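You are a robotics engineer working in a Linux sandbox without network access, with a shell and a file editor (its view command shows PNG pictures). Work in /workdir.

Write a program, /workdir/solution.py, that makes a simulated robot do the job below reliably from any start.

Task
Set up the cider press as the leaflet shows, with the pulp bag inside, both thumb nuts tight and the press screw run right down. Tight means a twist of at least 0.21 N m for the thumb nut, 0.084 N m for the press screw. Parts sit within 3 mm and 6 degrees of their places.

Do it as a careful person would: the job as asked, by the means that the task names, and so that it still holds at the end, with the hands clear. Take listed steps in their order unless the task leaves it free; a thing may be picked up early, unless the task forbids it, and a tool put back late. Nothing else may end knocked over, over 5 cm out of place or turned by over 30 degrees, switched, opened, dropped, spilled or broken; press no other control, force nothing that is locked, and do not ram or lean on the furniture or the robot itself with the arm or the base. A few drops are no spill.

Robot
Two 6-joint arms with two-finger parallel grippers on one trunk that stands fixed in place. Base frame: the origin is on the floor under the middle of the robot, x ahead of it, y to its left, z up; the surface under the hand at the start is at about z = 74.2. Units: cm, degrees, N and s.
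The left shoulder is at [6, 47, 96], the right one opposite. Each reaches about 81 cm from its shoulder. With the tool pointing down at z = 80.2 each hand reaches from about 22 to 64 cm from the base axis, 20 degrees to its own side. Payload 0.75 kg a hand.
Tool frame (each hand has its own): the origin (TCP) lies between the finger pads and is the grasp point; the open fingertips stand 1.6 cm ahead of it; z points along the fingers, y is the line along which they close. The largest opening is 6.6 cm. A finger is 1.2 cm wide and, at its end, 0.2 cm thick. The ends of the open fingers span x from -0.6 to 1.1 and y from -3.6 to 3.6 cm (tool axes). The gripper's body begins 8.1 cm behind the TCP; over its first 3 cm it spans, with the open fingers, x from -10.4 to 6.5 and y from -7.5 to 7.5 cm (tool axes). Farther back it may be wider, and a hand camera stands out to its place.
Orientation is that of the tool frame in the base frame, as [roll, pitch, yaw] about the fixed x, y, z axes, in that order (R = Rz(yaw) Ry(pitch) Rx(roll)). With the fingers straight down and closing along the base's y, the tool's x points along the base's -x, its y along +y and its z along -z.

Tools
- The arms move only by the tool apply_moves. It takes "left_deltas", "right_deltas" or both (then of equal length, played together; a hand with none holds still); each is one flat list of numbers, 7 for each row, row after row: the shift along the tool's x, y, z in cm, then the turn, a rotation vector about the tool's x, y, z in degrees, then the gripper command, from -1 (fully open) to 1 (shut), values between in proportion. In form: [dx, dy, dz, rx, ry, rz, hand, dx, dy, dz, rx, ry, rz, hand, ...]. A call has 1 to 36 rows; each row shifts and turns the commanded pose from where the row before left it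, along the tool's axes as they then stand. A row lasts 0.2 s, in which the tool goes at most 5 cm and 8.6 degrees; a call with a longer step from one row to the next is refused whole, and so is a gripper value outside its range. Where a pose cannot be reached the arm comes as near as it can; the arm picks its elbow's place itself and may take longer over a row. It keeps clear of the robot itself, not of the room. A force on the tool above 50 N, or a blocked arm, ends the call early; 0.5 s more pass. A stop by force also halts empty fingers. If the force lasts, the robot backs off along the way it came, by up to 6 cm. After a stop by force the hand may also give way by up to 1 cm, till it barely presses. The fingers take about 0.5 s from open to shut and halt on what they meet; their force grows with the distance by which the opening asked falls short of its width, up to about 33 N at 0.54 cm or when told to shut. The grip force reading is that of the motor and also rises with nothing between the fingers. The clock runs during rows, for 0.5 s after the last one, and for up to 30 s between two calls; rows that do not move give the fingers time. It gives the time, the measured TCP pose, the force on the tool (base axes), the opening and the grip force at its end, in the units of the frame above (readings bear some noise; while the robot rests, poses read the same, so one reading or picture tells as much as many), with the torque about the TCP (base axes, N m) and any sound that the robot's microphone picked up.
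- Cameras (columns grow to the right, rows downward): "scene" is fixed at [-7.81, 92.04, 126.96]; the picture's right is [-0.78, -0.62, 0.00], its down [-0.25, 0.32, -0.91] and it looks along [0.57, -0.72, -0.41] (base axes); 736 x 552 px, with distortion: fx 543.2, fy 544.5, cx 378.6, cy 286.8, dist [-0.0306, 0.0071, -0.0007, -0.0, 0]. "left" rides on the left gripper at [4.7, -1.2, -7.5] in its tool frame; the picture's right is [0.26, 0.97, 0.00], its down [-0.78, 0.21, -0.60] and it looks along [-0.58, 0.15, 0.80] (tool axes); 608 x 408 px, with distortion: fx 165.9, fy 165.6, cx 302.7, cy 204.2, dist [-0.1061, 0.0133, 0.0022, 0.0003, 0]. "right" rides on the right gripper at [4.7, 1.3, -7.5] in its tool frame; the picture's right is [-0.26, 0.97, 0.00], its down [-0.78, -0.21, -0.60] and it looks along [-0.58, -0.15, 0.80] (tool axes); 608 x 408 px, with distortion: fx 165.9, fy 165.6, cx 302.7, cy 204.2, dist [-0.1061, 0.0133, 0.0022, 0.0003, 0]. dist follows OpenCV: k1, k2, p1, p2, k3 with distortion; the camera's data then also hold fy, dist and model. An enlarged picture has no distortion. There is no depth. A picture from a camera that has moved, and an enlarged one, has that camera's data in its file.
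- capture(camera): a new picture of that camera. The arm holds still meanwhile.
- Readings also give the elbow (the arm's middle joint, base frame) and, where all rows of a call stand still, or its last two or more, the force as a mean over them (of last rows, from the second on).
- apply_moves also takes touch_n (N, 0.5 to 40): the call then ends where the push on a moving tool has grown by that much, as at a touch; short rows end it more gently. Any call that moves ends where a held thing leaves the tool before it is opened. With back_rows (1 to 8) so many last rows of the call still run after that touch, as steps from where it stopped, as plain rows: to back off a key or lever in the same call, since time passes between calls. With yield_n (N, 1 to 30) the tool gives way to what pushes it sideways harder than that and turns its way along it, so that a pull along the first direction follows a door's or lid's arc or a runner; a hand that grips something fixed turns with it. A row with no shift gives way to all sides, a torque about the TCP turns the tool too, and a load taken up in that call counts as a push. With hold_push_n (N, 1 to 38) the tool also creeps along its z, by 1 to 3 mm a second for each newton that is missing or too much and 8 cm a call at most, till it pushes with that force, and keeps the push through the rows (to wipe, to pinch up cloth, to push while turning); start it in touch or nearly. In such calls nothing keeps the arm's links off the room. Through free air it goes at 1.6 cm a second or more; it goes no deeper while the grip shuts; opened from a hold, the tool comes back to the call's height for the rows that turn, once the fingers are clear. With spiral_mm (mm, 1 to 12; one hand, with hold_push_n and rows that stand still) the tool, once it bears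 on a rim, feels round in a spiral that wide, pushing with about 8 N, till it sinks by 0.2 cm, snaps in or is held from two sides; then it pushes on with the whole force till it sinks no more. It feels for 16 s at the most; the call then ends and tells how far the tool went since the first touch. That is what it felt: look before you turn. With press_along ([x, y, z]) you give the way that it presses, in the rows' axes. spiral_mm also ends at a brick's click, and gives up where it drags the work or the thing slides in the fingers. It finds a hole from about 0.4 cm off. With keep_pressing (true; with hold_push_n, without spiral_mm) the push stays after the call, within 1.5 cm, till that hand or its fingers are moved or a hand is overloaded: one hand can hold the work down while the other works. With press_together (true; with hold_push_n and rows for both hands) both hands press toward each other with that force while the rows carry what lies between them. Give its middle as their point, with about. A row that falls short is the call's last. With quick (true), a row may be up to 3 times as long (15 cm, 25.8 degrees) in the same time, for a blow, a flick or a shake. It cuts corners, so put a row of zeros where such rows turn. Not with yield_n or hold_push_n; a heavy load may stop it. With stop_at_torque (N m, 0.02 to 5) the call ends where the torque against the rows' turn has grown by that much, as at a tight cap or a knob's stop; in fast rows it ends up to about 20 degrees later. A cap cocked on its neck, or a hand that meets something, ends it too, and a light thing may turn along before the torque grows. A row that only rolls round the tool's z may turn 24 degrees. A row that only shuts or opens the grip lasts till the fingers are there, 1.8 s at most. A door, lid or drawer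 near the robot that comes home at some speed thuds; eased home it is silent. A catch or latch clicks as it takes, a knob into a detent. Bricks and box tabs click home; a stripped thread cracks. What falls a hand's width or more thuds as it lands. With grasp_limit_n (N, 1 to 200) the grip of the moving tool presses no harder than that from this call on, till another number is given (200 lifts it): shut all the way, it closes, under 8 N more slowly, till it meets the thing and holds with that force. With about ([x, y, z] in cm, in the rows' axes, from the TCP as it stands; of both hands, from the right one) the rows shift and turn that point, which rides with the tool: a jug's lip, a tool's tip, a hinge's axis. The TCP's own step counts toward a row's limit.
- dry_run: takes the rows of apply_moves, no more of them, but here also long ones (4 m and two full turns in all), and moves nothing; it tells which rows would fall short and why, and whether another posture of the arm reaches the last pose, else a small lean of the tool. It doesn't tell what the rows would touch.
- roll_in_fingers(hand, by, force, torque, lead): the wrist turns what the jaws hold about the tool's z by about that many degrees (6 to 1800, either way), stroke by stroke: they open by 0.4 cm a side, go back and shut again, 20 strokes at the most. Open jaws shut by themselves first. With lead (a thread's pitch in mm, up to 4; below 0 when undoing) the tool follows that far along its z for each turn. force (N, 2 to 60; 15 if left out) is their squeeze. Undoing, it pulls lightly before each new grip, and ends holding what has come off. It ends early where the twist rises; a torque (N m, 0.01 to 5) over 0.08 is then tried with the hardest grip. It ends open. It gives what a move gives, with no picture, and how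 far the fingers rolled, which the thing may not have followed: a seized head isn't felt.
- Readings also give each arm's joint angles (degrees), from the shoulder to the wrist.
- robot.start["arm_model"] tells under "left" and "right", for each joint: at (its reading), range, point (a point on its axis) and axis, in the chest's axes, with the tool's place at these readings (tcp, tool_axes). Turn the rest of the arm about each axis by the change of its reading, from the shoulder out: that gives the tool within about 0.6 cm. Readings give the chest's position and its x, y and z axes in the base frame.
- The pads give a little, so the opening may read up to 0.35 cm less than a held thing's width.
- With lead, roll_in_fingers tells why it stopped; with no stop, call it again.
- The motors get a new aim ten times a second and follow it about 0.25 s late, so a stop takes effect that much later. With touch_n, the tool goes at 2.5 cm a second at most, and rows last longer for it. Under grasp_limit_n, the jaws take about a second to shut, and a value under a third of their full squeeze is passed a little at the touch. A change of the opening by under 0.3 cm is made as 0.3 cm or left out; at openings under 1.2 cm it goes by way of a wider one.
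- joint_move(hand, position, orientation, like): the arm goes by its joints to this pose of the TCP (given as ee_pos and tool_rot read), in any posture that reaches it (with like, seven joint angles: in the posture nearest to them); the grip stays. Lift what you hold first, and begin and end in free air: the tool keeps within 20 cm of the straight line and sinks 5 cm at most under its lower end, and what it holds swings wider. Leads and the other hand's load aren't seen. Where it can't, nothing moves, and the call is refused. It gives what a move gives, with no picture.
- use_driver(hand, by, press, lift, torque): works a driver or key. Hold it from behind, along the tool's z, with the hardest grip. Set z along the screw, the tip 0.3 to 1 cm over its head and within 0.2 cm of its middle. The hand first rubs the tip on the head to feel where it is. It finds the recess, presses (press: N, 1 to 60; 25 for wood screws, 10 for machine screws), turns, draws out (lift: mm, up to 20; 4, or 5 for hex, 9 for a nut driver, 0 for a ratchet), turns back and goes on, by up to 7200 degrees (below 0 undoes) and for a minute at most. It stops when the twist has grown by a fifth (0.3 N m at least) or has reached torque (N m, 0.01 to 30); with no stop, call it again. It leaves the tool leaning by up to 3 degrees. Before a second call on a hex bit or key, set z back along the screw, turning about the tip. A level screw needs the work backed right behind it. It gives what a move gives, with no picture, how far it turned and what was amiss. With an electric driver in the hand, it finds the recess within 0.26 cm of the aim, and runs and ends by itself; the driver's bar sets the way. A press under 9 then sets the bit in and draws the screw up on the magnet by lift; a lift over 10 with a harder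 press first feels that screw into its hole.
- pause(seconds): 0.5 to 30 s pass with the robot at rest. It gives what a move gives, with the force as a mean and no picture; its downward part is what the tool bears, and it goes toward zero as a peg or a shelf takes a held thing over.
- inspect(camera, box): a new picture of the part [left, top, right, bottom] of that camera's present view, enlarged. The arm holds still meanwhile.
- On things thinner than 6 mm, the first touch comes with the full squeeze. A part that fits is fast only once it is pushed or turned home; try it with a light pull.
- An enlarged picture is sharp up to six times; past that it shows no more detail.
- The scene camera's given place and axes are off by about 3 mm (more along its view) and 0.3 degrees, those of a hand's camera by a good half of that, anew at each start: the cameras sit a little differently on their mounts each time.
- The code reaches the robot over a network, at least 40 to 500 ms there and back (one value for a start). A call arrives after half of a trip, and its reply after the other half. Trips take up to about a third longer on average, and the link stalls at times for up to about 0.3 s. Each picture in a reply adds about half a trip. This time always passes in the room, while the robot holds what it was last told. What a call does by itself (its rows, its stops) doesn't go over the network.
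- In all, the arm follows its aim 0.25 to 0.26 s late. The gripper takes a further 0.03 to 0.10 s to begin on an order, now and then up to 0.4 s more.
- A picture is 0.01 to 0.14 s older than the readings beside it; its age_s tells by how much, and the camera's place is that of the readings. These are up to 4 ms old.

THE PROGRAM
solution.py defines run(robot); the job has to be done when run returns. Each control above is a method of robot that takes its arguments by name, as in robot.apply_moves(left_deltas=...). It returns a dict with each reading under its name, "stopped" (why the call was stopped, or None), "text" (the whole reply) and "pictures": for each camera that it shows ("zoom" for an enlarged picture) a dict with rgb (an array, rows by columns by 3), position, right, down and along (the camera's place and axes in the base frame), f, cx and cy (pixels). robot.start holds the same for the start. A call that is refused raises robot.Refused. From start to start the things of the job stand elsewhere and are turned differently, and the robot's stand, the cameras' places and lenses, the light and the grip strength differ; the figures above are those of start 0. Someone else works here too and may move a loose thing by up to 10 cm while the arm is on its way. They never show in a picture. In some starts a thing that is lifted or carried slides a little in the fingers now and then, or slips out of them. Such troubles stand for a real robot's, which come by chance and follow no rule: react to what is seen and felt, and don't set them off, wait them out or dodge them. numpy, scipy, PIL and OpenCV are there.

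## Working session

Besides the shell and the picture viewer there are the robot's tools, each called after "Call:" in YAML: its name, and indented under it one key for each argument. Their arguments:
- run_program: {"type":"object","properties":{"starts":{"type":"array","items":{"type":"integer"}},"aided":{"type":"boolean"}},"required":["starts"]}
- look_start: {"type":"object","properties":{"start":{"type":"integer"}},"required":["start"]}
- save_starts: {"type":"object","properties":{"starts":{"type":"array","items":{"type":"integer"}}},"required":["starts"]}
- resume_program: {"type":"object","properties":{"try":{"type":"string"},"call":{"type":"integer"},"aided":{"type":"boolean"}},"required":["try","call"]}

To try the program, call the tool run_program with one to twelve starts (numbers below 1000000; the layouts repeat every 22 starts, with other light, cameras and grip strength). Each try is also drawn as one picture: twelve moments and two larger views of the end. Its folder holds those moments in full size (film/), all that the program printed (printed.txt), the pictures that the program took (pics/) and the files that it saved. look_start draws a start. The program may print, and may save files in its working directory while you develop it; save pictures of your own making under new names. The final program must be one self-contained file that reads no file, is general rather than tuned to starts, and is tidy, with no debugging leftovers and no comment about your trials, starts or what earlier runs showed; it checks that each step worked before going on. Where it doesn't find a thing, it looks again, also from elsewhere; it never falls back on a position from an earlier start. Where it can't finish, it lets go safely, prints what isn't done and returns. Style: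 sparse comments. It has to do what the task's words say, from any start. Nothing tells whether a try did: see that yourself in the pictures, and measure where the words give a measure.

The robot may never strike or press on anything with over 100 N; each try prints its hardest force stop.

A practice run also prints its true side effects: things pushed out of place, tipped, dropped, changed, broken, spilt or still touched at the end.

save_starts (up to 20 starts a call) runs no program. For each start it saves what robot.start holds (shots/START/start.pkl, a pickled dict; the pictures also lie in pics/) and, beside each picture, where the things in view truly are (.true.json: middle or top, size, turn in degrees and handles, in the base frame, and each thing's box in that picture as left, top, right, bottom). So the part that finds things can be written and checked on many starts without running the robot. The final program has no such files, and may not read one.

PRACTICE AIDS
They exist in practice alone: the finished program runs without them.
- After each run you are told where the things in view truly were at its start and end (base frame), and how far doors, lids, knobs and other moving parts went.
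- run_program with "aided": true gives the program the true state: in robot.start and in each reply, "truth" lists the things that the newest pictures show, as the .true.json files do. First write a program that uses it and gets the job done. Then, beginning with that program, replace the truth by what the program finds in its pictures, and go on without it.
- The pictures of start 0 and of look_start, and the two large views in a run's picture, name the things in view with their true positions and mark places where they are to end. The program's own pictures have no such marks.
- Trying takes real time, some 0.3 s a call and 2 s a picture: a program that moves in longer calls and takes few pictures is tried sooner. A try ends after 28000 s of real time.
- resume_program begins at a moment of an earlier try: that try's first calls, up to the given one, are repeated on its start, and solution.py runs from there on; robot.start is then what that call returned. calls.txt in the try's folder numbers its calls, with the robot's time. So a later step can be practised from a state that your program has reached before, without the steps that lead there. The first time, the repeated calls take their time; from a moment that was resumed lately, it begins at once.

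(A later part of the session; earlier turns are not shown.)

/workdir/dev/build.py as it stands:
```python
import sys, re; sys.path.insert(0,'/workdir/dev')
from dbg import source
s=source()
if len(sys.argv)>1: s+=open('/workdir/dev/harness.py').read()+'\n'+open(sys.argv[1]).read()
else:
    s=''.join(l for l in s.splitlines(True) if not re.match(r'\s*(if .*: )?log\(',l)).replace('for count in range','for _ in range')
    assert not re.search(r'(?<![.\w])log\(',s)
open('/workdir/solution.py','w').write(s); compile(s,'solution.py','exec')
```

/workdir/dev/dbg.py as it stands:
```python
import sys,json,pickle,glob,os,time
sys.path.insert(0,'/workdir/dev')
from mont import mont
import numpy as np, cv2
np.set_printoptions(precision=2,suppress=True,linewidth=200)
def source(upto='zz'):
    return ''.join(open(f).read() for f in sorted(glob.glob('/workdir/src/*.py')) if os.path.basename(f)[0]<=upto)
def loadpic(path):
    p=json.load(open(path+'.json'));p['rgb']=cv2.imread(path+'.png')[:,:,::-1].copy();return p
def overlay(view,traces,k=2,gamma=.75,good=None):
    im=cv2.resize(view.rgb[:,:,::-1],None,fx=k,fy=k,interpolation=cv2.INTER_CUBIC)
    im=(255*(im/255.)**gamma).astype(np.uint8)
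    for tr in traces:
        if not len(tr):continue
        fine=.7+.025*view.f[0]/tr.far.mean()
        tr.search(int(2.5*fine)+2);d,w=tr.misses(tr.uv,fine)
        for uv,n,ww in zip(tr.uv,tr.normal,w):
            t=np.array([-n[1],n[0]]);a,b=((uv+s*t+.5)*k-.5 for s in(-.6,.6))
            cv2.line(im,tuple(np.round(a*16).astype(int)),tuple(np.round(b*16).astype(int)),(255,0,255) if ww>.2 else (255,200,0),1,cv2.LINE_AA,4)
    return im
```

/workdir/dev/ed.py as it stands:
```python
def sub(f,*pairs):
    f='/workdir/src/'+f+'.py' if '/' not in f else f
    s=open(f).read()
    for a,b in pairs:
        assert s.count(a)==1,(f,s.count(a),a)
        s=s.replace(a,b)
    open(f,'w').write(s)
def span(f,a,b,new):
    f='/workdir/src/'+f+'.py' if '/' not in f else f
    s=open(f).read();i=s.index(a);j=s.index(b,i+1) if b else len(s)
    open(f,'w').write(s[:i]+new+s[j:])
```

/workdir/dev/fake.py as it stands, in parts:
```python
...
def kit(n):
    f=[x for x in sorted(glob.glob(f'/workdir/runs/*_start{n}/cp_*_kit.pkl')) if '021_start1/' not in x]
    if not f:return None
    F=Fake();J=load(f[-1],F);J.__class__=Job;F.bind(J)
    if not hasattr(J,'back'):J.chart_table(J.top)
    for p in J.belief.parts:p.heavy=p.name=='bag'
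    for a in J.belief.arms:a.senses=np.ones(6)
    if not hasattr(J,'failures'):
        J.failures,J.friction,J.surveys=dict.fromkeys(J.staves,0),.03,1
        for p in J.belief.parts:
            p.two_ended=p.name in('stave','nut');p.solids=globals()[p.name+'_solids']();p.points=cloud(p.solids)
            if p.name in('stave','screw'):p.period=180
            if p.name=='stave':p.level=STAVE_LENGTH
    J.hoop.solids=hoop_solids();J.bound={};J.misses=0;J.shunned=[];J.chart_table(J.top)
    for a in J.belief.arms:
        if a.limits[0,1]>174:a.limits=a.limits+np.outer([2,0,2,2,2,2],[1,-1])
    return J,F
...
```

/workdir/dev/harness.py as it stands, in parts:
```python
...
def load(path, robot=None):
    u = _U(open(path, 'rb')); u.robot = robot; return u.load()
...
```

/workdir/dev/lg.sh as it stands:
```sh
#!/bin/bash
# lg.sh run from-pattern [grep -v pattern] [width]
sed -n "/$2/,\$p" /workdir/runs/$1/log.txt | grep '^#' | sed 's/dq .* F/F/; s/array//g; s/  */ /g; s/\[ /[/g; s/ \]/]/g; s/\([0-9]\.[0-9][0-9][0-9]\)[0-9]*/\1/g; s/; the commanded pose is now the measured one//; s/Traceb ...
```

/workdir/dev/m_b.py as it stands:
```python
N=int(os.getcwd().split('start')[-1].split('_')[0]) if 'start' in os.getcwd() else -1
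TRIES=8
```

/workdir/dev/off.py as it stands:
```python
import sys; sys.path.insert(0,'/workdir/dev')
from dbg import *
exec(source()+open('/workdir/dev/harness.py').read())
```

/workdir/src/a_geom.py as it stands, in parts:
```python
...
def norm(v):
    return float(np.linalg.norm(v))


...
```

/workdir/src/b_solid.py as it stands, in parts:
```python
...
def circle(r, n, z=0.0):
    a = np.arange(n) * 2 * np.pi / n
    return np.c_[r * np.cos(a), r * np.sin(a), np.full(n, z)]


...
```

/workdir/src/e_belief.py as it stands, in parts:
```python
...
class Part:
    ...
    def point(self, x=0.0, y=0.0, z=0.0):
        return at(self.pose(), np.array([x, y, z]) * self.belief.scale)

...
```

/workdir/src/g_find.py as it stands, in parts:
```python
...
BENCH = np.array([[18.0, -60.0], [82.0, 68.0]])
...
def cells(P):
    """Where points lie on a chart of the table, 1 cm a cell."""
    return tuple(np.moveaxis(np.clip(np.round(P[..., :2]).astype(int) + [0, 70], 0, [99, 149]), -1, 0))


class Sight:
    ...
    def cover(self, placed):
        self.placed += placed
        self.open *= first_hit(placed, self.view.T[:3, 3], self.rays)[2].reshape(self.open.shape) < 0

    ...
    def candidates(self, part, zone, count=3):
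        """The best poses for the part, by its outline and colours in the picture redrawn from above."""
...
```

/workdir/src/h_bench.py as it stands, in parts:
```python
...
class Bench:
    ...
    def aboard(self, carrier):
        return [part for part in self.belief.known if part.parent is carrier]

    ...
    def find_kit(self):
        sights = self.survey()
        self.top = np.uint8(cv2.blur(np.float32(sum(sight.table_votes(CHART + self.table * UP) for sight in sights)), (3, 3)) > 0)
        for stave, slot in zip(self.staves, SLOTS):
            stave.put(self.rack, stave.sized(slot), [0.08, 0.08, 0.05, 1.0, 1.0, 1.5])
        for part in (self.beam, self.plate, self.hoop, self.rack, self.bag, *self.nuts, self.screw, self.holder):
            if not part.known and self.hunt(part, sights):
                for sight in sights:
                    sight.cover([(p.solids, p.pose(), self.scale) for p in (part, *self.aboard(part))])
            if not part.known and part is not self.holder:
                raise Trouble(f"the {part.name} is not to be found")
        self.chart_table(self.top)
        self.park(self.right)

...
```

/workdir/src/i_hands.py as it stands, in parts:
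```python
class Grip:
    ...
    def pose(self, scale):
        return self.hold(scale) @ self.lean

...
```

```bash
cd /workdir; grep -E "^#(43[6-9]|44[0-9]|45[0-9]|46[0-5]) .* mv " runs/047_start132/log.txt | sed 's/  */ /g; s/\[ /[/g' | cut -c1-200; echo;  grep -E "^#(95[6-9]|96[0-9]) .* mv " runs/047_start125/log.txt | sed 's/  */ /g; s/\[ /[/g' | cut -c1-200; cat > tmp/p2.py <<'E'
import pickle,glob,numpy as np
np.set_printoptions(precision=2,suppress=True,linewidth=200)
def moves(f):
    f=open(f,'rb')
    while 1:
        try: yield pickle.load(f)
        except EOFError: return
for d in sorted(glob.glob('runs/047_*')):
    M=list(moves(d+'/moves.pkl'))
    print(d[-3:],*[[m['play'] for m in M if m['side']==s][k] for s in('left','right') for k in(-1,)])
E
python3 tmp/p2.py
```

```text
#437 t701 mv l 5 [36.96 -8.6 88.97] err [-0.22 -0.09 -0.04] dq [0.02 10.09 -16.2 -0.33 6.62 -0.37] qerr [-0.23 0.6 -1.16 0.05 0.75 0.09] F [-2. 3. -0.] 
#438 t702 mv l 3 [37.37 -8.42 87.95] err [0.19 0.08 -0.45] dq [0.23 -1.49 4.11 -0.08 -2.78 0.17] qerr [0.21 1.11 -1.37 -0.08 0.62 -0.08] F [3. -4. 0.] 
#439 t703 mv l 3 [37.16 -8.43 88.07] err [-0.02 0.07 -0.34] dq [-0.21 -1.1 1.37 0.08 -0.62 0.08] qerr [-0. -0.19 0.97 0.05 -0.53 -0.17] F [4. -6. -0.] 
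#441 t705 mv l 4 [37.3 -8.85 87.29] err [0.09 -0.25 0.47] dq [-0.11 1.37 -0.47 0.29 -0.97 0.25] qerr [-0.04 1.21 -3.23 0.02 1.48 -0.33] F [-2. 4. -0.] 
#442 t706 mv l 4 [37.04 -8.3 85.69] err [-0.17 0.31 -0.54] dq [0.04 -1.47 4.9 -0.04 -2.87 0.51] qerr [-0.06 -1.63 4.18 0.17 -2.16 0.54] F [4. -5. -2.] 
#443 t708 mv l 3 [37.38 -8.8 87.11] err [0.17 -0.19 0.89] dq [0.06 1.64 -4.18 -0.17 2.15 -0.54] qerr [0.04 0.43 -2.44 0.02 1.25 -0.01] F [1. -2. 1.] 
#444 t709 mv l 4 [37.28 -8.66 86.64] err [0.06 -0.06 0.43] dq [-0.04 -0.43 2.44 -0.02 -1.25 0.01] qerr [0.07 0.41 -1.58 -0.13 1.02 -0.47] F [2. -4. 0.] 
#445 t710 mv l 3 [37.22 -8.47 85.62] err [0.01 0.13 -0.59] dq [-0.07 -0.4 1.58 0.13 -1.02 0.47] qerr [-0.01 0.19 0.67 0.25 -0.41 0.03] F [4. -5. -0.] 
#446 t712 mv l 3 [37.15 -8.76 87.09] err [-0.07 -0.15 0.87] dq [0.01 -0.19 -0.67 -0.25 0.41 -0.03] qerr [-0.13 0.31 -2.23 0.08 1.57 -0.19] F [-1. 2. -1.] 
#447 t713 mv l 4 [37.05 -8.36 85.1 ] err [-0.17 0.24 -1.11] dq [0.13 -0.31 2.23 -0.08 -1.57 0.19] qerr [-0.02 -0.53 3.09 -0.05 -1.84 0.44] F [1. -2. -2.] 
#448 t719 mv l 26 [25.84 35.19 108.48] err [-0.15 0.19 0.2 ] dq [28.54 -85.71 81.3 7.03 16.26 -60.2 ] qerr [1.17 -1.39 0.72 -1.11 -0.82 1.5 ] F [2. -1. 1.] 
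#449 t723 mv l 11 [45.19 22.89 108.87] err [0.25 0.02 -0.56] dq [-2.37 37.04 -41.25 0.61 -6.28 30.56] qerr [0.13 0.92 -0.35 0.1 0.29 -0.56] F [-4. 2. -1.] 
#451 t726 mv l 11 [25.84 35.24 108.56] err [-0.16 0.24 0.29] dq [1.06 -36.49 40.76 0.51 6.87 -31.56] qerr [0.39 -1.18 0.38 -0.07 -0.31 0.56] F [2. -1. 1.] 
#452 t732 mv r 27 [37.3 -12.94 88.82] err [-0.09 0.02 -0.68] dq [-3.66 46.28 8.61 88.64 -40.3 -163.83] qerr [0.06 1.01 -0.25 -0.28 0.08 0.29] F [2. 0. 1.] 
#454 t734 mv r 5 [37.36 -12.91 82.77] err [0.06 0.08 0.25] dq [-0.06 9.99 -0.38 6.53 0.26 -12.93] qerr [0.11 -0.37 0.11 0.32 -0.15 -0.14] F [-1. -1. -0.] 
#456 t735 mv r 4 [37.14 -11.35 81.34] err [-0.08 -0.2 -0.19] dq [2.53 2.73 -2.2 2.2 -1.32 -0.38] qerr [-0.14 0.04 0.37 0.09 -0.11 -0.35] F [-2. -1. 1.] 
#457 t736 mv r 3 [37.14 -10.7 81.13] err [-0.06 -0.08 -0.13] dq [0.87 0.65 -1.05 0.59 -0.25 0.26] qerr [-0.06 0.09 0.03 -0.27 -0.02 0.42] F [-2. -1. 1.] 
#459 t738 mv r 4 [37.26 -9.14 80.46] err [0.1 -0.03 -0.04] dq [2.12 1.71 -1.87 2.08 -1.32 -0.62] qerr [-0.07 0.04 -0.24 -0.44 -0.16 0.22] F [-1. -1. 2.] 
#460 t739 mv r 3 [37.15 -8.53 80.19] err [0.01 0.05 -0.04] dq [0.77 0.66 -0.52 1.05 -0.19 -0.24] qerr [0.06 0.07 -0.18 -0.21 -0.1 0.24] F [-2. -1. 1.] 
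#462 t742 mv r 6 [37.33 -8.44 83.75] err [0.05 0.04 -0.03] dq [-0. -5.65 1.04 -3.66 -0.77 5.83] qerr [0.01 0.14 -0.02 0.4 0.05 -0.31] F [2. 2. -3.] 
#463 t746 mv l 15 [26.27 15.83 108.12] err [0.27 -0.17 -0.42] dq [-27.01 26.39 -26.56 0.05 1.12 62.91] qerr [0.1 1.16 -0.64 0.19 0.43 -0.33] F [-1. 2. -2.] 
#464 t749 mv r 14 [34.96 2.87 98.06] err [-0.02 -0.23 -0.27] dq [12.58 -7.12 -23.88 -24.39 -1.98 41.68] qerr [-0.11 -0.11 0.45 -0.4 -0.06 0.02] F [-2. -1. 0.] 
#465 t752 mv l 9 [34.72 4.25 109.25] err [-0.01 -0.03 -0.04] dq [3.51 20.84 -30.65 -7.32 -4.92 -7.09] qerr [0.09 0.18 -0.21 -0.31 0.21 0.32] F [-1. 3. -1.] 

#956 t1766 mv r 3 [57.5 -1.39 79.66] err [-0.03 -0.11 -0.38] dq [0.09 0.51 -0.14 0.14 -0.21 -0.03] qerr [-0.04 0.83 -1.12 -0.11 0.85 0.19] F [-3. -3. 0.] 
#957 t1768 mv r 3 [57.81 -0.95 80.72] err [0.27 0.33 0.68] dq [0.04 -0.83 1.12 0.11 -0.85 -0.19] qerr [0. 0.72 -2.46 0.19 0.82 -0.31] F [3. 2. -1.] 
#958 t1769 mv r 4 [57.16 -1.52 79.15] err [-0.37 -0.24 -0.89] dq [-0. -0.72 2.46 -0.19 -0.82 0.31] qerr [-0.02 -0.03 1.44 0.27 -0.27 -0.28] F [3. 1. -2.] 
#959 t1771 mv r 4 [57.77 -1.19 81.31] err [0.23 0.09 1.27] dq [0.02 0.03 -1.44 -0.27 0.27 0.28] qerr [0.03 -0.63 -0.98 -0.46 0.89 0.56] F [-2. -2. 0.] 
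#960 t1773 mv r 4 [57.38 -1.27 79.35] err [-0.16 0.01 -0.68] dq [-0.03 0.63 0.98 0.46 -0.89 -0.56] qerr [0.11 0.05 1.18 -0.04 -1.07 -0.12] F [-4. -3. 2.] 
#961 t1774 mv r 3 [57.41 -1.07 79.92] err [-0.12 0.21 -0.11] dq [-0.11 -0.05 -1.18 0.04 1.07 0.12] qerr [0.14 0.96 -1.77 0.16 1.03 0.17] F [-1. -1. 0.] 
#963 t1776 mv r 4 [57.25 -1.6 77.84] err [-0.14 -0.17 -0.61] dq [-0.14 -0.88 4.66 -0.15 -3.94 -0.36] qerr [-0.02 0.48 0. -0.06 0.23 -0.15] F [6. 5. -2.] 
#964 t1778 mv r 3 [57.31 -1.55 77.56] err [-0.02 -0.06 -0.31] dq [0.02 -0.48 1.14 0.12 -1.37 0.05] qerr [-0.09 -0.07 0.76 0.27 -0.73 -0.28] F [4. 3. -2.] 
#965 t1779 mv r 3 [57.4 -1.55 77.76] err [0.08 -0.07 -0.1 ] dq [0.09 0.07 -0.76 -0.27 0.73 0.28] qerr [-0.07 -0.14 0.52 -0.03 -0.58 0.03] F [-2. -1. 0.] 
#966 t1781 mv r 3 [57.28 -1.58 77.64] err [-0.05 -0.1 -0.22] dq [0.07 0.14 -0.52 0.03 0.58 -0.03] qerr [0. -0.17 0.74 -0.15 -0.47 0.14] F [3. 2. -0.] 
#967 t1782 mv r 3 [57.31 -1.41 78.38] err [-0.01 0.08 0.51] dq [-0. 0.17 -0.74 0.15 0.47 -0.14] qerr [-0.02 -0.13 -0.74 0.24 0.93 -0.3 ] F [-4. -4. -0.] 
#968 t1784 mv r 4 [57.18 -1.6 77.49] err [-0.14 -0.12 -0.38] dq [0.02 0.13 0.74 -0.24 -0.93 0.29] qerr [0.02 0.02 0.57 -0.07 -0.18 -0.17] F [4. 2. -0.] 
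#969 t1785 mv r 3 [57.62 -1.21 78.58] err [0.3 0.28 0.72] dq [-0.02 -0.02 -0.57 0.07 0.18 0.17] qerr [0.01 1.01 -3.28 -0.1 1.79 0.47] F [1. 0. -0.] 
121 [0.13 0.67 0.43 0.1  0.15 0.19] [0.16 0.78 0.38 0.12 0.24 0.16]
122 [0.18 0.84 0.36 0.15 0.15 0.13] [0.14 0.69 0.42 0.16 0.27 0.15]
123 [0.15 0.79 0.43 0.18 0.23 0.22] [0.17 0.74 0.39 0.14 0.18 0.15]
124 [0.17 0.8  0.34 0.14 0.15 0.17] [0.17 0.84 0.29 0.12 0.22 0.11]
125 [0.16 0.73 0.41 0.16 0.19 0.17] [0.18 0.73 0.32 0.14 0.19 0.11]
126 [0.15 0.8  0.47 0.15 0.21 0.15] [0.17 0.74 0.41 0.14 0.19 0.11]
128 [0.16 0.75 0.34 0.17 0.17 0.17] [0.15 0.73 0.39 0.15 0.18 0.15]
129 [0.23 0.66 0.49 0.18 0.24 0.22] [0.14 0.76 0.4  0.17 0.23 0.15]
132 [0.18 0.8  0.47 0.13 0.31 0.14] [0.16 0.74 0.45 0.09 0.2  0.15]
133 [0.14 0.85 0.36 0.15 0.21 0.16] [0.16 0.75 0.4  0.15 0.3  0.22]
134 [0.16 0.8  0.36 0.11 0.15 0.15] [0.16 0.66 0.31 0.16 0.29 0.13]
135 [0.12 0.75 0.28 0.18 0.19 0.17] [0.14 0.7  0.44 0.19 0.16 0.14]
```

```bash
cd /workdir; bash dev/lg.sh 047_start125 'STAGE cal' 'trial\|score\| mv \| ob ' 200 | sed '/STAGE kit/q' | grep "bag\|MISH"; sed -n '/^class Sight/,/^class Silh/p' src/g_find.py; sed -n 1,25p src/g_find.py
```

```text
#59 t112 candidate bag 1.192
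#62 t118 confirm bag [68.65 62.65 74.75] 0.270 0.733
#62 t118 candidate bag 1.002
#64 t121 confirm bag [63.65 62.98 74.75] 0.121 0.045
#64 t121 candidate bag 0.951
#66 t124 confirm bag [40.98 63.32 74.75] 0.059 0.010
#66 t124 candidate bag 0.940
#68 t127 confirm bag [64.32 67.65 74.75] 0.128 0.712
#68 t127 candidate bag 0.900
#70 t129 confirm bag [53.65 63.32 74.75] 0.290 0.009
#70 t129 candidate bag 0.898
#72 t132 confirm bag [67.98 67.65 74.75] 0.193 0.791
#72 t132 candidate bag 0.857
#74 t135 confirm bag [36.65 63.65 74.75] 0.045 0.015
#78 t157 search bag -inf [36.66 63.68 79.88] [0. 0. 1.]
#78 t157 found bag False
#83 t173 search bag -inf [36.66 63.68 79.88] [0. 0. 1.]
#83 t173 found bag False
#83 t173 MISHAP Trouble('the bag is not to be found') find_kit:1548 
#101 t208 candidate bag 1.065
#103 t212 confirm bag [66.65 63.65 74.75] 0.289 0.773
#103 t212 candidate bag 1.065
#105 t217 confirm bag [49.59 31.41 74.9] 0.828 0.601
class Sight:
    """A view with what fills it: the open table, known things or the hands."""

    def __init__(self, arm, view):
        self.view, self.table, self.q, self.placed = view, arm.belief.table, arm.q, []
        grid = np.mgrid[2:view.size[1]:5, 2:view.size[0]:5][::-1].transpose(1, 2, 0)
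        uv = grid.reshape(-1, 2)
        self.rays, self.open = view.rays(uv), np.ones(grid.shape[:2], np.float32)
        self.cover(arm.belief.placed(arm))
        ground = view.on_level(uv, self.table)[:, :2]
        bare = (self.open.ravel() > 0) & np.all((ground > BENCH[0] + 8) & (ground < BENCH[1] - 8), 1)
        self.soft = cv2.blur(view.rgb, (3, 3))
        rgb = self.soft[uv[:, 1], uv[:, 0]][bare if bare.sum() > 50 else slice(None)] + 4.0
        rgb = rgb[rgb.sum(1) >= 0.7 * np.percentile(rgb.sum(1), 80)]
        burnt, self.white = rgb.max(1) > 254, np.median(rgb, 0)
        if 20 < (~burnt).sum() < burnt.sum():
            self.white = unit(np.median(rgb[~burnt], 0)) * norm(self.white) * (0.85 + 0.3 * burnt.mean())

    def cover(self, placed):
        self.placed += placed
        self.open *= first_hit(placed, self.view.T[:3, 3], self.rays)[2].reshape(self.open.shape) < 0

    def open_at(self, P, uv):
        ahead = (P - self.view.T[:3, 3]) @ self.view.T[:3, 2] > 8
        return ahead & (self.view.sample(self.open, (uv - 2) / 5) > 0.99)

    def table_votes(self, P):
        """1 where these points look like the bare table, -1 where they don't, 0 where they aren't seen."""
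        uv = self.view.project(P)
        light = self.view.sample(self.soft, uv).sum(-1) > 0.55 * self.white.sum()
        return self.open_at(P, uv) * np.where(light, 1, -1)

    def evidence(self, uv):
        """For each material, how likely it is that these pixels show it."""
        r, g, b = np.moveaxis(np.log((self.view.sample(self.soft, uv) + 4.0) / self.white), -1, 0)
        colour = np.stack([(r + g + b) / 3, r - g, g - b], -1).astype(np.float32)
        odds = {material: (1 + (((colour - np.float32(mean)) / np.float32(spread)) ** 2).sum(-1) / 6) ** -4.5 / np.prod(spread)
                for material, (mean, spread) in COLOURS.items()}
        total = sum(odds.values())
        return {material: np.float32(o / total) for material, o in odds.items()}

    def odds(self, materials):
        """Half-size maps of how far the known things are and, from -1 to 1, of each material against theirs."""
        uv = np.mgrid[0:self.view.size[1]:2, 0:self.view.size[0]:2][::-1].transpose(1, 2, 0)
        far, known, _ = (a.reshape(uv.shape[:2]) for a in first_hit(self.placed, self.view.T[:3, 3], self.view.rays(uv)))
        evidence = self.evidence(uv)
        rival = evidence[UNKNOWN] + sum(e * (known == m) for m, e in evidence.items())
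        return np.float32(np.dstack([np.minimum(far, 200)] + [(evidence[m] - rival) / (evidence[m] + rival) for m in materials]))

    def likeness(self, arm, parts):
        """How well the colours agree with the parts standing where they are believed to."""
        uv = self.view.project(np.concatenate([part.body() for part in parts]))
        uv = uv[self.view.inside(uv)]
        if len(uv) < 10:
            return 0.0
        _, material, owner = first_hit(arm.belief.placed(arm), self.view.T[:3, 3], self.view.rays(uv))
        evidence, own = self.evidence(uv), np.isin(owner, [arm.belief.known.index(part) for part in parts])
        hits = [evidence[m][own & (material == m)] for m in set(material[own]) & set(COLOURS) - {UNKNOWN}]
        return float(np.concatenate(hits).mean()) if hits else 0.0

    def candidates(self, part, zone, count=3):
        """The best poses for the part, by its outline and colours in the picture redrawn from above."""
        scale = part.belief.scale
        z, density = self.table + part.level * scale, 3.0
        rest = part.rests()[0]
        size = np.linalg.norm(part.body(rest)[:, :2], axis=1).max() + 1.5
        xs, ys = (np.arange(zone[0][k] - size, zone[1][k] + size, 1 / density) for k in (0, 1))
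        P = np.stack([*np.meshgrid(xs, ys), np.full((len(ys), len(xs)), z)], -1)
        uv = self.view.project(P)
        clear = np.float32(self.open_at(P, uv))
        chart = View(dict(rgb=self.view.sample(self.view.rgb, uv), f=400 * density, cx=len(xs) // 2, cy=len(ys) // 2,
                          right=[1, 0, 0], down=[0, 1, 0], along=UP, position=[0, 0, -400]))
        evidence = {m: e * clear for m, e in self.evidence(uv).items()}
        clear = cv2.erode(clear, np.ones((3, 3)))
        edges, faces = self.template(part, rest, size)
        reach = int(size * density) + 1
        best, best_yaw = np.zeros((2, len(ys) - 2 * reach, len(xs) - 2 * reach), np.float32)
        for yaw in np.arange(0, (part.period or 1) if rest[2, 2] > 0.9 else 360, min(90 / size, 10)):
            R = rz(yaw)[:2, :2]
            marks = [(p, chart.edge_map(round((way + yaw) / 22.5), sign, 1, clear), 1 / len(edges)) for p, way, sign in edges]
            score = np.zeros_like(best)
            for p, image, weight in marks + [(p, evidence[material], weight) for p, material, weight in faces]:
                u, v = np.round(R @ p * density).astype(int) + reach
                score += np.float32(weight) * image[v:v + best.shape[0], u:u + best.shape[1]]
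            best_yaw[score > best], best = yaw, np.maximum(score, best)
        found = []
        for _ in range(count):
            _, score, _, (u, v) = cv2.minMaxLoc(best)
            found.append((score, frame(rz(best_yaw[v, u]), [xs[u + reach], ys[v + reach], 0]) @ rest))
            cv2.circle(best, (u, v), int(0.6 * size * density), 0, -1)
        return found

    @staticmethod
    def template(part, rest, size):
        """Edges (place, direction, sign) and faces (place, material, weight) of the part seen from above."""
        scale = part.belief.scale
        placed, eye = [(part.solids, rest, scale)], np.array([0, 0, 400.0])
        above = View(dict(rgb=np.zeros((300, 300, 3), np.uint8), f=3200, cx=150, cy=150,
                          right=[1, 0, 0], down=[0, -1, 0], along=-UP, position=eye))
        trace = Trace(above, placed, 0, 3)
        P = at(rest, trace.p * scale)
        level = np.flatnonzero(np.abs(P[:, 2] - part.level * scale) < 1.5)
        edges = [(P[i, :2], -heading(trace.normal[i]), int(trace.sign[i])) for i in level[::len(level) // 60 + 1]]
        P = np.random.default_rng(0).uniform(-size, size, (3000, 3)) * [1, 1, 0]
        P = P[np.linalg.norm(P, axis=1) < size]
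        far, material, owner = first_hit(placed, eye, (P - eye) / 400)
        on = np.flatnonzero(np.isin(material, list(COLOURS)) & (np.abs(400 - far - part.level * scale) < 3.5))[:60]
        away = np.linalg.norm(P[:, None] - P[owner >= 0][:400], axis=2).min(1)
        around = np.flatnonzero((owner < 0) & (away > 0.8) & (away < 2.2))[:30]
        main = np.bincount(material[on]).argmax()
        return edges, ([(P[i, :2], material[i], 1 / len(on)) for i in on]
                       + [(P[i, :2], main, -0.7 / len(around)) for i in around])


class Silhouettes:


# ---------------------------------------------------------------- finding things

# Mean and spread of log brightness, log red/green and log green/blue, against the table's colour.
COLOURS = {NOTHING: ([-0.1, 0, 0], [0.3, 0.025, 0.05]), DARK: ([-1.4, -0.38, 0.13], [0.6, 0.13, 0.1]),
           RED: ([-0.75, 0.65, 0.05], [0.4, 0.2, 0.2]), WOOD: ([-0.7, 0.19, 0.3], [0.4, 0.08, 0.13]),
           CLOTH: ([-0.3, 0.05, 0.2], [0.25, 0.05, 0.1]), RACK: ([-1.4, 0.21, 0.14], [0.5, 0.08, 0.13]),
           BRASS: ([-0.5, 0.19, 0.85], [0.45, 0.12, 0.35]), STEEL: ([-0.25, -0.06, -0.09], [0.45, 0.05, 0.07]),
           UNKNOWN: ([-1, 0, 0], [1.2, 0.3, 0.3])}
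BENCH = np.array([[18.0, -60.0], [82.0, 68.0]])
CHART = np.mgrid[0:100, -70:80, 0:1][..., 0].transpose(1, 2, 0)


def cells(P):
    """Where points lie on a chart of the table, 1 cm a cell."""
    return tuple(np.moveaxis(np.clip(np.round(P[..., :2]).astype(int) + [0, 70], 0, [99, 149]), -1, 0))


class Sight:
    """A view with what fills it: the open table, known things or the hands."""

    def __init__(self, arm, view):
        self.view, self.table, self.q, self.placed = view, arm.belief.table, arm.q, []
        grid = np.mgrid[2:view.size[1]:5, 2:view.size[0]:5][::-1].transpose(1, 2, 0)
```

```bash
cd /workdir; cat > tmp/p3.py <<'E'
import sys,re,glob; sys.path.insert(0,'/workdir/dev')
from off import *
for f in sys.argv[1:]:
    J,sights,truth=load(f)
    t=[x['centre'] for x in truth if 'bag' in x['name']]
    print(f,t)
    for k,s in enumerate(sights):
        print(k,*['%.2f %s'%(sc,T[:2,3].round(0)) for sc,T in s.candidates(J.bag,BENCH,5)])
    cv2.imwrite('tmp/a.png',np.vstack([np.hstack([s.view.rgb[...,::-1] for s in sights[i:i+2]]) for i in (4,6)]))
E
export OMP_NUM_THREADS=1 OPENBLAS_NUM_THREADS=1; python3 tmp/p3.py $(ls runs/047_start125/sv_* | head -1)
```

```text
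runs/047_start125/sv_0051.pkl [[49.8, 31.8, 80.8]]
0 0.74 [ 45. -13.] 0.71 [ 76. -26.] 0.70 [ 80. -27.] 0.66 [ 29. -29.] 0.61 [75.  5.]
1 0.76 [81. 16.] 0.69 [ 79. -27.] 0.65 [82. 22.] 0.65 [80. 12.] 0.64 [79.  6.]
2 0.67 [ 78. -26.] 0.65 [79.  7.] 0.64 [ 78. -50.] 0.61 [81. 10.] 0.60 [ 75. -25.]
3 0.74 [ 74. -48.] 0.69 [ 75. -59.] 0.63 [32. -7.] 0.62 [ 30. -29.] 0.62 [ 71. -47.]
4 0.94 [41. 63.] 0.85 [77. 17.] 0.85 [37. 64.] 0.83 [29. 64.] 0.81 [33. 36.]
5 1.21 [68. 63.] 1.12 [50. 31.] 1.03 [64. 63.] 0.87 [59. 63.] 0.86 [54. 63.]
6 0.96 [64. 68.] 0.92 [68. 68.] 0.83 [79. 15.] 0.82 [61. 68.] 0.80 [52. 68.]
7 0.84 [47. 45.] 0.79 [33. 44.] 0.75 [78. 66.] 0.74 [18. 66.] 0.73 [49. 32.]
```

View /workdir/tmp/a.png

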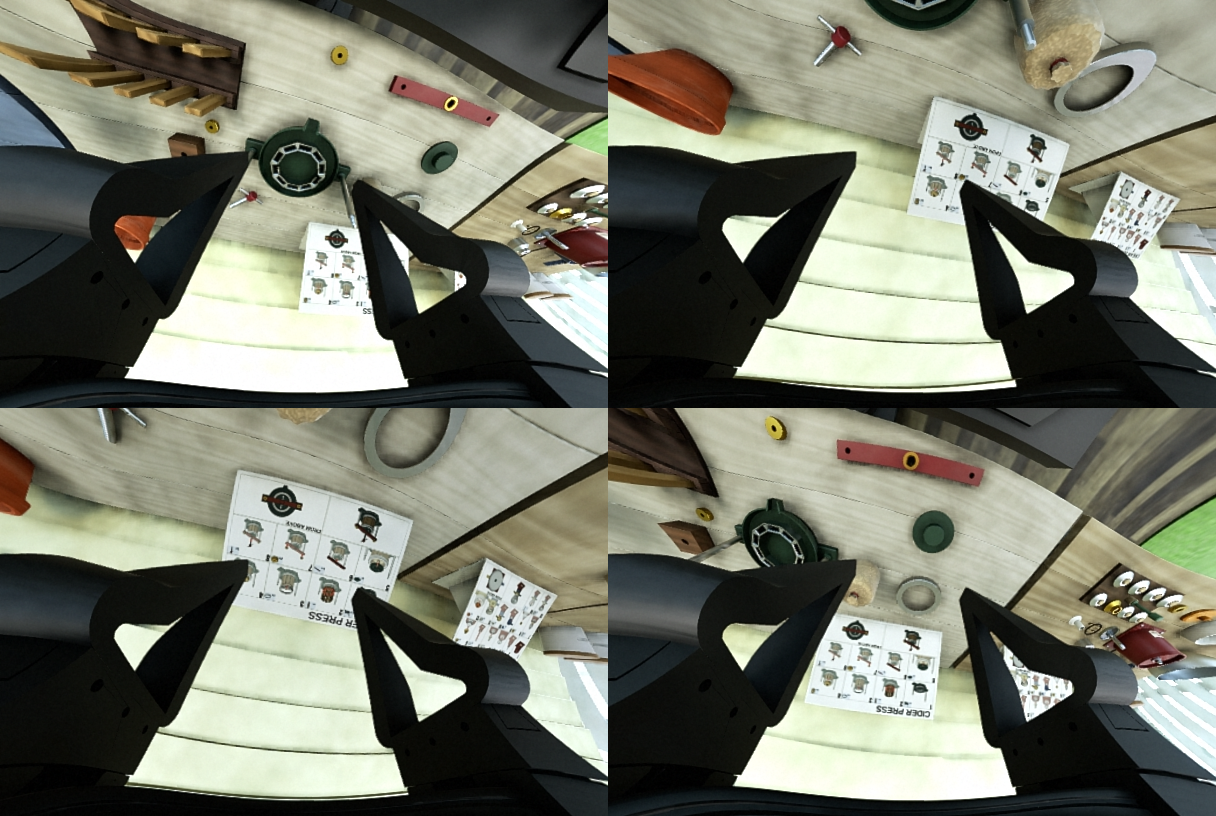

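```bash
cd /workdir; cat > tmp/p3.py <<'E'
import sys,re,glob; sys.path.insert(0,'/workdir/dev')
from off import *
_,sights,truth=load('runs/047_start125/sv_0051.pkl'); J=load('runs/047_start125/mh_0083.pkl')
s=sights[5]
def show(): print(*['%.2f %s'%(sc,T[:2,3].round(0)) for sc,T in s.candidates(J.bag,BENCH,5)])
show()
for part in (J.beam,J.plate,J.hoop,J.rack):
    s.cover([(p.solids, p.pose(), J.scale) for p in (part, *J.aboard(part))]); show()
print(J.top[cells(np.array([50,31,0]) + circle(np.ptp(J.bag.points[:, 0]) / 2 + 4, 24))].mean())
cv2.imwrite('tmp/a.png',cv2.resize(J.top[::-1,::-1]*200,None,fx=5,fy=5,interpolation=0))
E
export OMP_NUM_THREADS=1 OPENBLAS_NUM_THREADS=1; python3 tmp/p3.py
```

```text
1.19 [69. 63.] 1.13 [49. 31.] 1.00 [64. 63.] 0.90 [54. 63.] 0.87 [59. 63.]
1.19 [69. 63.] 1.13 [49. 31.] 1.00 [64. 63.] 0.90 [54. 63.] 0.87 [59. 63.]
1.19 [69. 63.] 1.13 [49. 31.] 1.00 [64. 63.] 0.90 [54. 63.] 0.87 [59. 63.]
1.19 [69. 63.] 1.00 [64. 63.] 0.90 [54. 63.] 0.89 [50. 30.] 0.87 [59. 63.]
1.19 [69. 63.] 1.00 [64. 63.] 0.90 [54. 63.] 0.89 [50. 30.] 0.87 [59. 63.]
0.9583333333333334
```

```bash
cd /workdir; cat > tmp/p3.py <<'E'
import sys,re,glob; sys.path.insert(0,'/workdir/dev')
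from off import *
for d in sorted(glob.glob('runs/%s_*'%sys.argv[1])):
    J=load(glob.glob(d+'/cp_*_kit.pkl')[0]); out=[]
    for order in ((J.beam,J.plate,J.hoop,J.rack,J.bag),(J.beam,J.plate,J.rack,J.bag,J.hoop)):
        _,sights,truth=load(sorted(glob.glob(d+'/sv_*'))[0])
        for part in order:
            if part in (J.bag,J.hoop):
                found=sorted((c for s in sights for c in s.candidates(part,BENCH)),key=lambda c:-c[0])
                ok=[norm((T[:3,3]-part.point())[:2])<2.5 for _,T in found]
                out.append('%s %s %.2f/%.2f'%(part.name,ok.index(True) if any(ok) else 'NONE',max([c[0] for c,o in zip(found,ok) if o]+[0]),max(c[0] for c,o in zip(found,ok) if not o)))
            for s in sights: s.cover([(p.solids, p.pose(), J.scale) for p in (part, *J.aboard(part))])
    print(d[-3:],*out,sep=' | ',flush=True)
E
export OMP_NUM_THREADS=1 OPENBLAS_NUM_THREADS=1; python3 tmp/p3.py 046 > tmp/a0.txt & python3 tmp/p3.py 047 > tmp/a1.txt; wait; cat tmp/a0.txt tmp/a1.txt
```

```text
102 | hoop 0 1.22/0.88 | bag 0 1.10/1.02 | bag 0 1.10/1.02 | hoop 0 1.22/0.88
106 | hoop 0 1.34/0.69 | bag 0 1.27/1.14 | bag 0 1.27/1.14 | hoop 0 1.34/0.69
110 | hoop 0 1.24/0.67 | bag 0 1.14/1.03 | bag 0 1.14/1.04 | hoop 0 1.24/0.67
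111 | hoop 0 1.35/0.93 | bag 0 1.29/1.08 | bag 0 1.29/1.08 | hoop 0 1.35/0.93
112 | hoop 0 1.57/0.93 | bag 0 1.29/1.12 | bag 0 1.29/1.12 | hoop 0 1.57/0.93
114 | hoop 0 1.01/0.78 | bag 0 1.16/1.07 | bag 0 1.16/1.07 | hoop 0 1.01/0.71
115 | hoop 0 0.94/0.75 | bag 0 1.24/1.08 | bag 0 1.24/1.08 | hoop 0 0.94/0.75
116 | hoop 0 1.62/0.93 | bag 0 1.15/0.99 | bag 0 1.16/1.02 | hoop 0 1.61/0.93
118 | hoop 0 1.56/0.91 | bag NONE 0.00/1.14 | bag NONE 0.00/1.14 | hoop 0 1.56/0.81
119 | hoop 0 1.54/0.89 | bag 0 1.32/1.05 | bag 0 1.32/1.05 | hoop 0 1.54/0.89
120 | hoop 0 1.54/0.88 | bag 0 1.28/1.09 | bag 0 1.28/1.09 | hoop 0 1.54/0.79
127 | hoop 0 1.50/0.83 | bag 0 1.15/1.00 | bag 0 1.15/1.00 | hoop 0 1.50/0.83
121 | hoop 0 1.49/0.95 | bag 0 1.22/0.97 | bag 0 1.22/0.97 | hoop 0 1.49/0.95
122 | hoop 0 1.35/0.91 | bag 3 0.98/1.07 | bag 4 0.98/1.07 | hoop 0 1.35/0.91
123 | hoop 0 1.02/0.74 | bag 0 1.25/1.15 | bag 0 1.25/1.15 | hoop 0 1.02/0.74
124 | hoop 0 1.09/0.89 | bag 0 1.24/1.09 | bag 0 1.24/1.09 | hoop 0 1.09/0.89
125 | hoop 0 1.25/0.88 | bag 3 0.94/1.20 | bag 1 1.15/1.20 | hoop 0 1.11/0.88
126 | hoop 0 0.96/0.79 | bag 0 1.21/0.94 | bag 0 1.21/0.94 | hoop 0 0.96/0.79
128 | hoop 0 1.01/0.69 | bag 0 1.17/1.17 | bag 0 1.17/1.17 | hoop 0 1.01/0.69
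129 | hoop 0 1.10/0.83 | bag 0 1.21/1.03 | bag 0 1.21/1.03 | hoop 0 1.10/0.78
132 | hoop 0 1.17/0.65 | bag 0 1.21/1.14 | bag 0 1.21/1.14 | hoop 0 1.17/0.65
133 | hoop 0 1.55/0.94 | bag 0 1.26/1.20 | bag 0 1.26/1.20 | hoop 0 1.55/0.94
134 | hoop 0 1.65/0.91 | bag 0 1.12/1.06 | bag 0 1.12/1.06 | hoop 0 1.65/0.91
135 | hoop 0 1.13/0.80 | bag 0 1.22/0.98 | bag 0 1.22/0.98 | hoop 0 1.13/0.80
```

```bash
cd /workdir; bash dev/lg.sh 046_start118 'STAGE cal' 'trial\|score\| mv \| ob ' 200 | sed '/STAGE kit/q' | grep "bag\|MISH"; python3 - <<'E'
import sys; sys.path.insert(0,'/workdir/dev')
from ed import *
sub('h_bench',('(self.beam, self.plate, self.hoop, self.rack, self.bag, *self.nuts','(self.beam, self.plate, self.rack, self.bag, self.hoop, *self.nuts'))
E
python3 dev/build.py dev/m_b.py
```

```text
#59 t114 candidate bag 1.134
#62 t120 confirm bag [58.03 29.03 73.95] 0.314 0.078
#62 t120 candidate bag 1.022
#64 t122 confirm bag [55.36 24.36 73.95] 0.093 0.073
#64 t122 candidate bag 0.909
#66 t126 confirm bag [42.03 59.03 73.95] 0.266 0.011
#66 t126 candidate bag 0.893
#68 t129 confirm bag [32.36 66.69 73.95] 0.055 0.101
#68 t129 candidate bag 0.854
#70 t131 confirm bag [28.36 66.03 73.95] 0.060 0.092
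#70 t131 candidate bag 0.838
#72 t133 confirm bag [33.03 58.03 73.95] 0.119 0.041
#72 t133 candidate bag 0.825
#74 t136 confirm bag [53.69 60.03 73.95] 0.096 0.014
#78 t156 search bag 2.376 [64.18 27.69 79.51] [-0. 0.01 1.]
#78 t156 found bag TE[-0.66 -0.1 0.1] tilt 0/0
```

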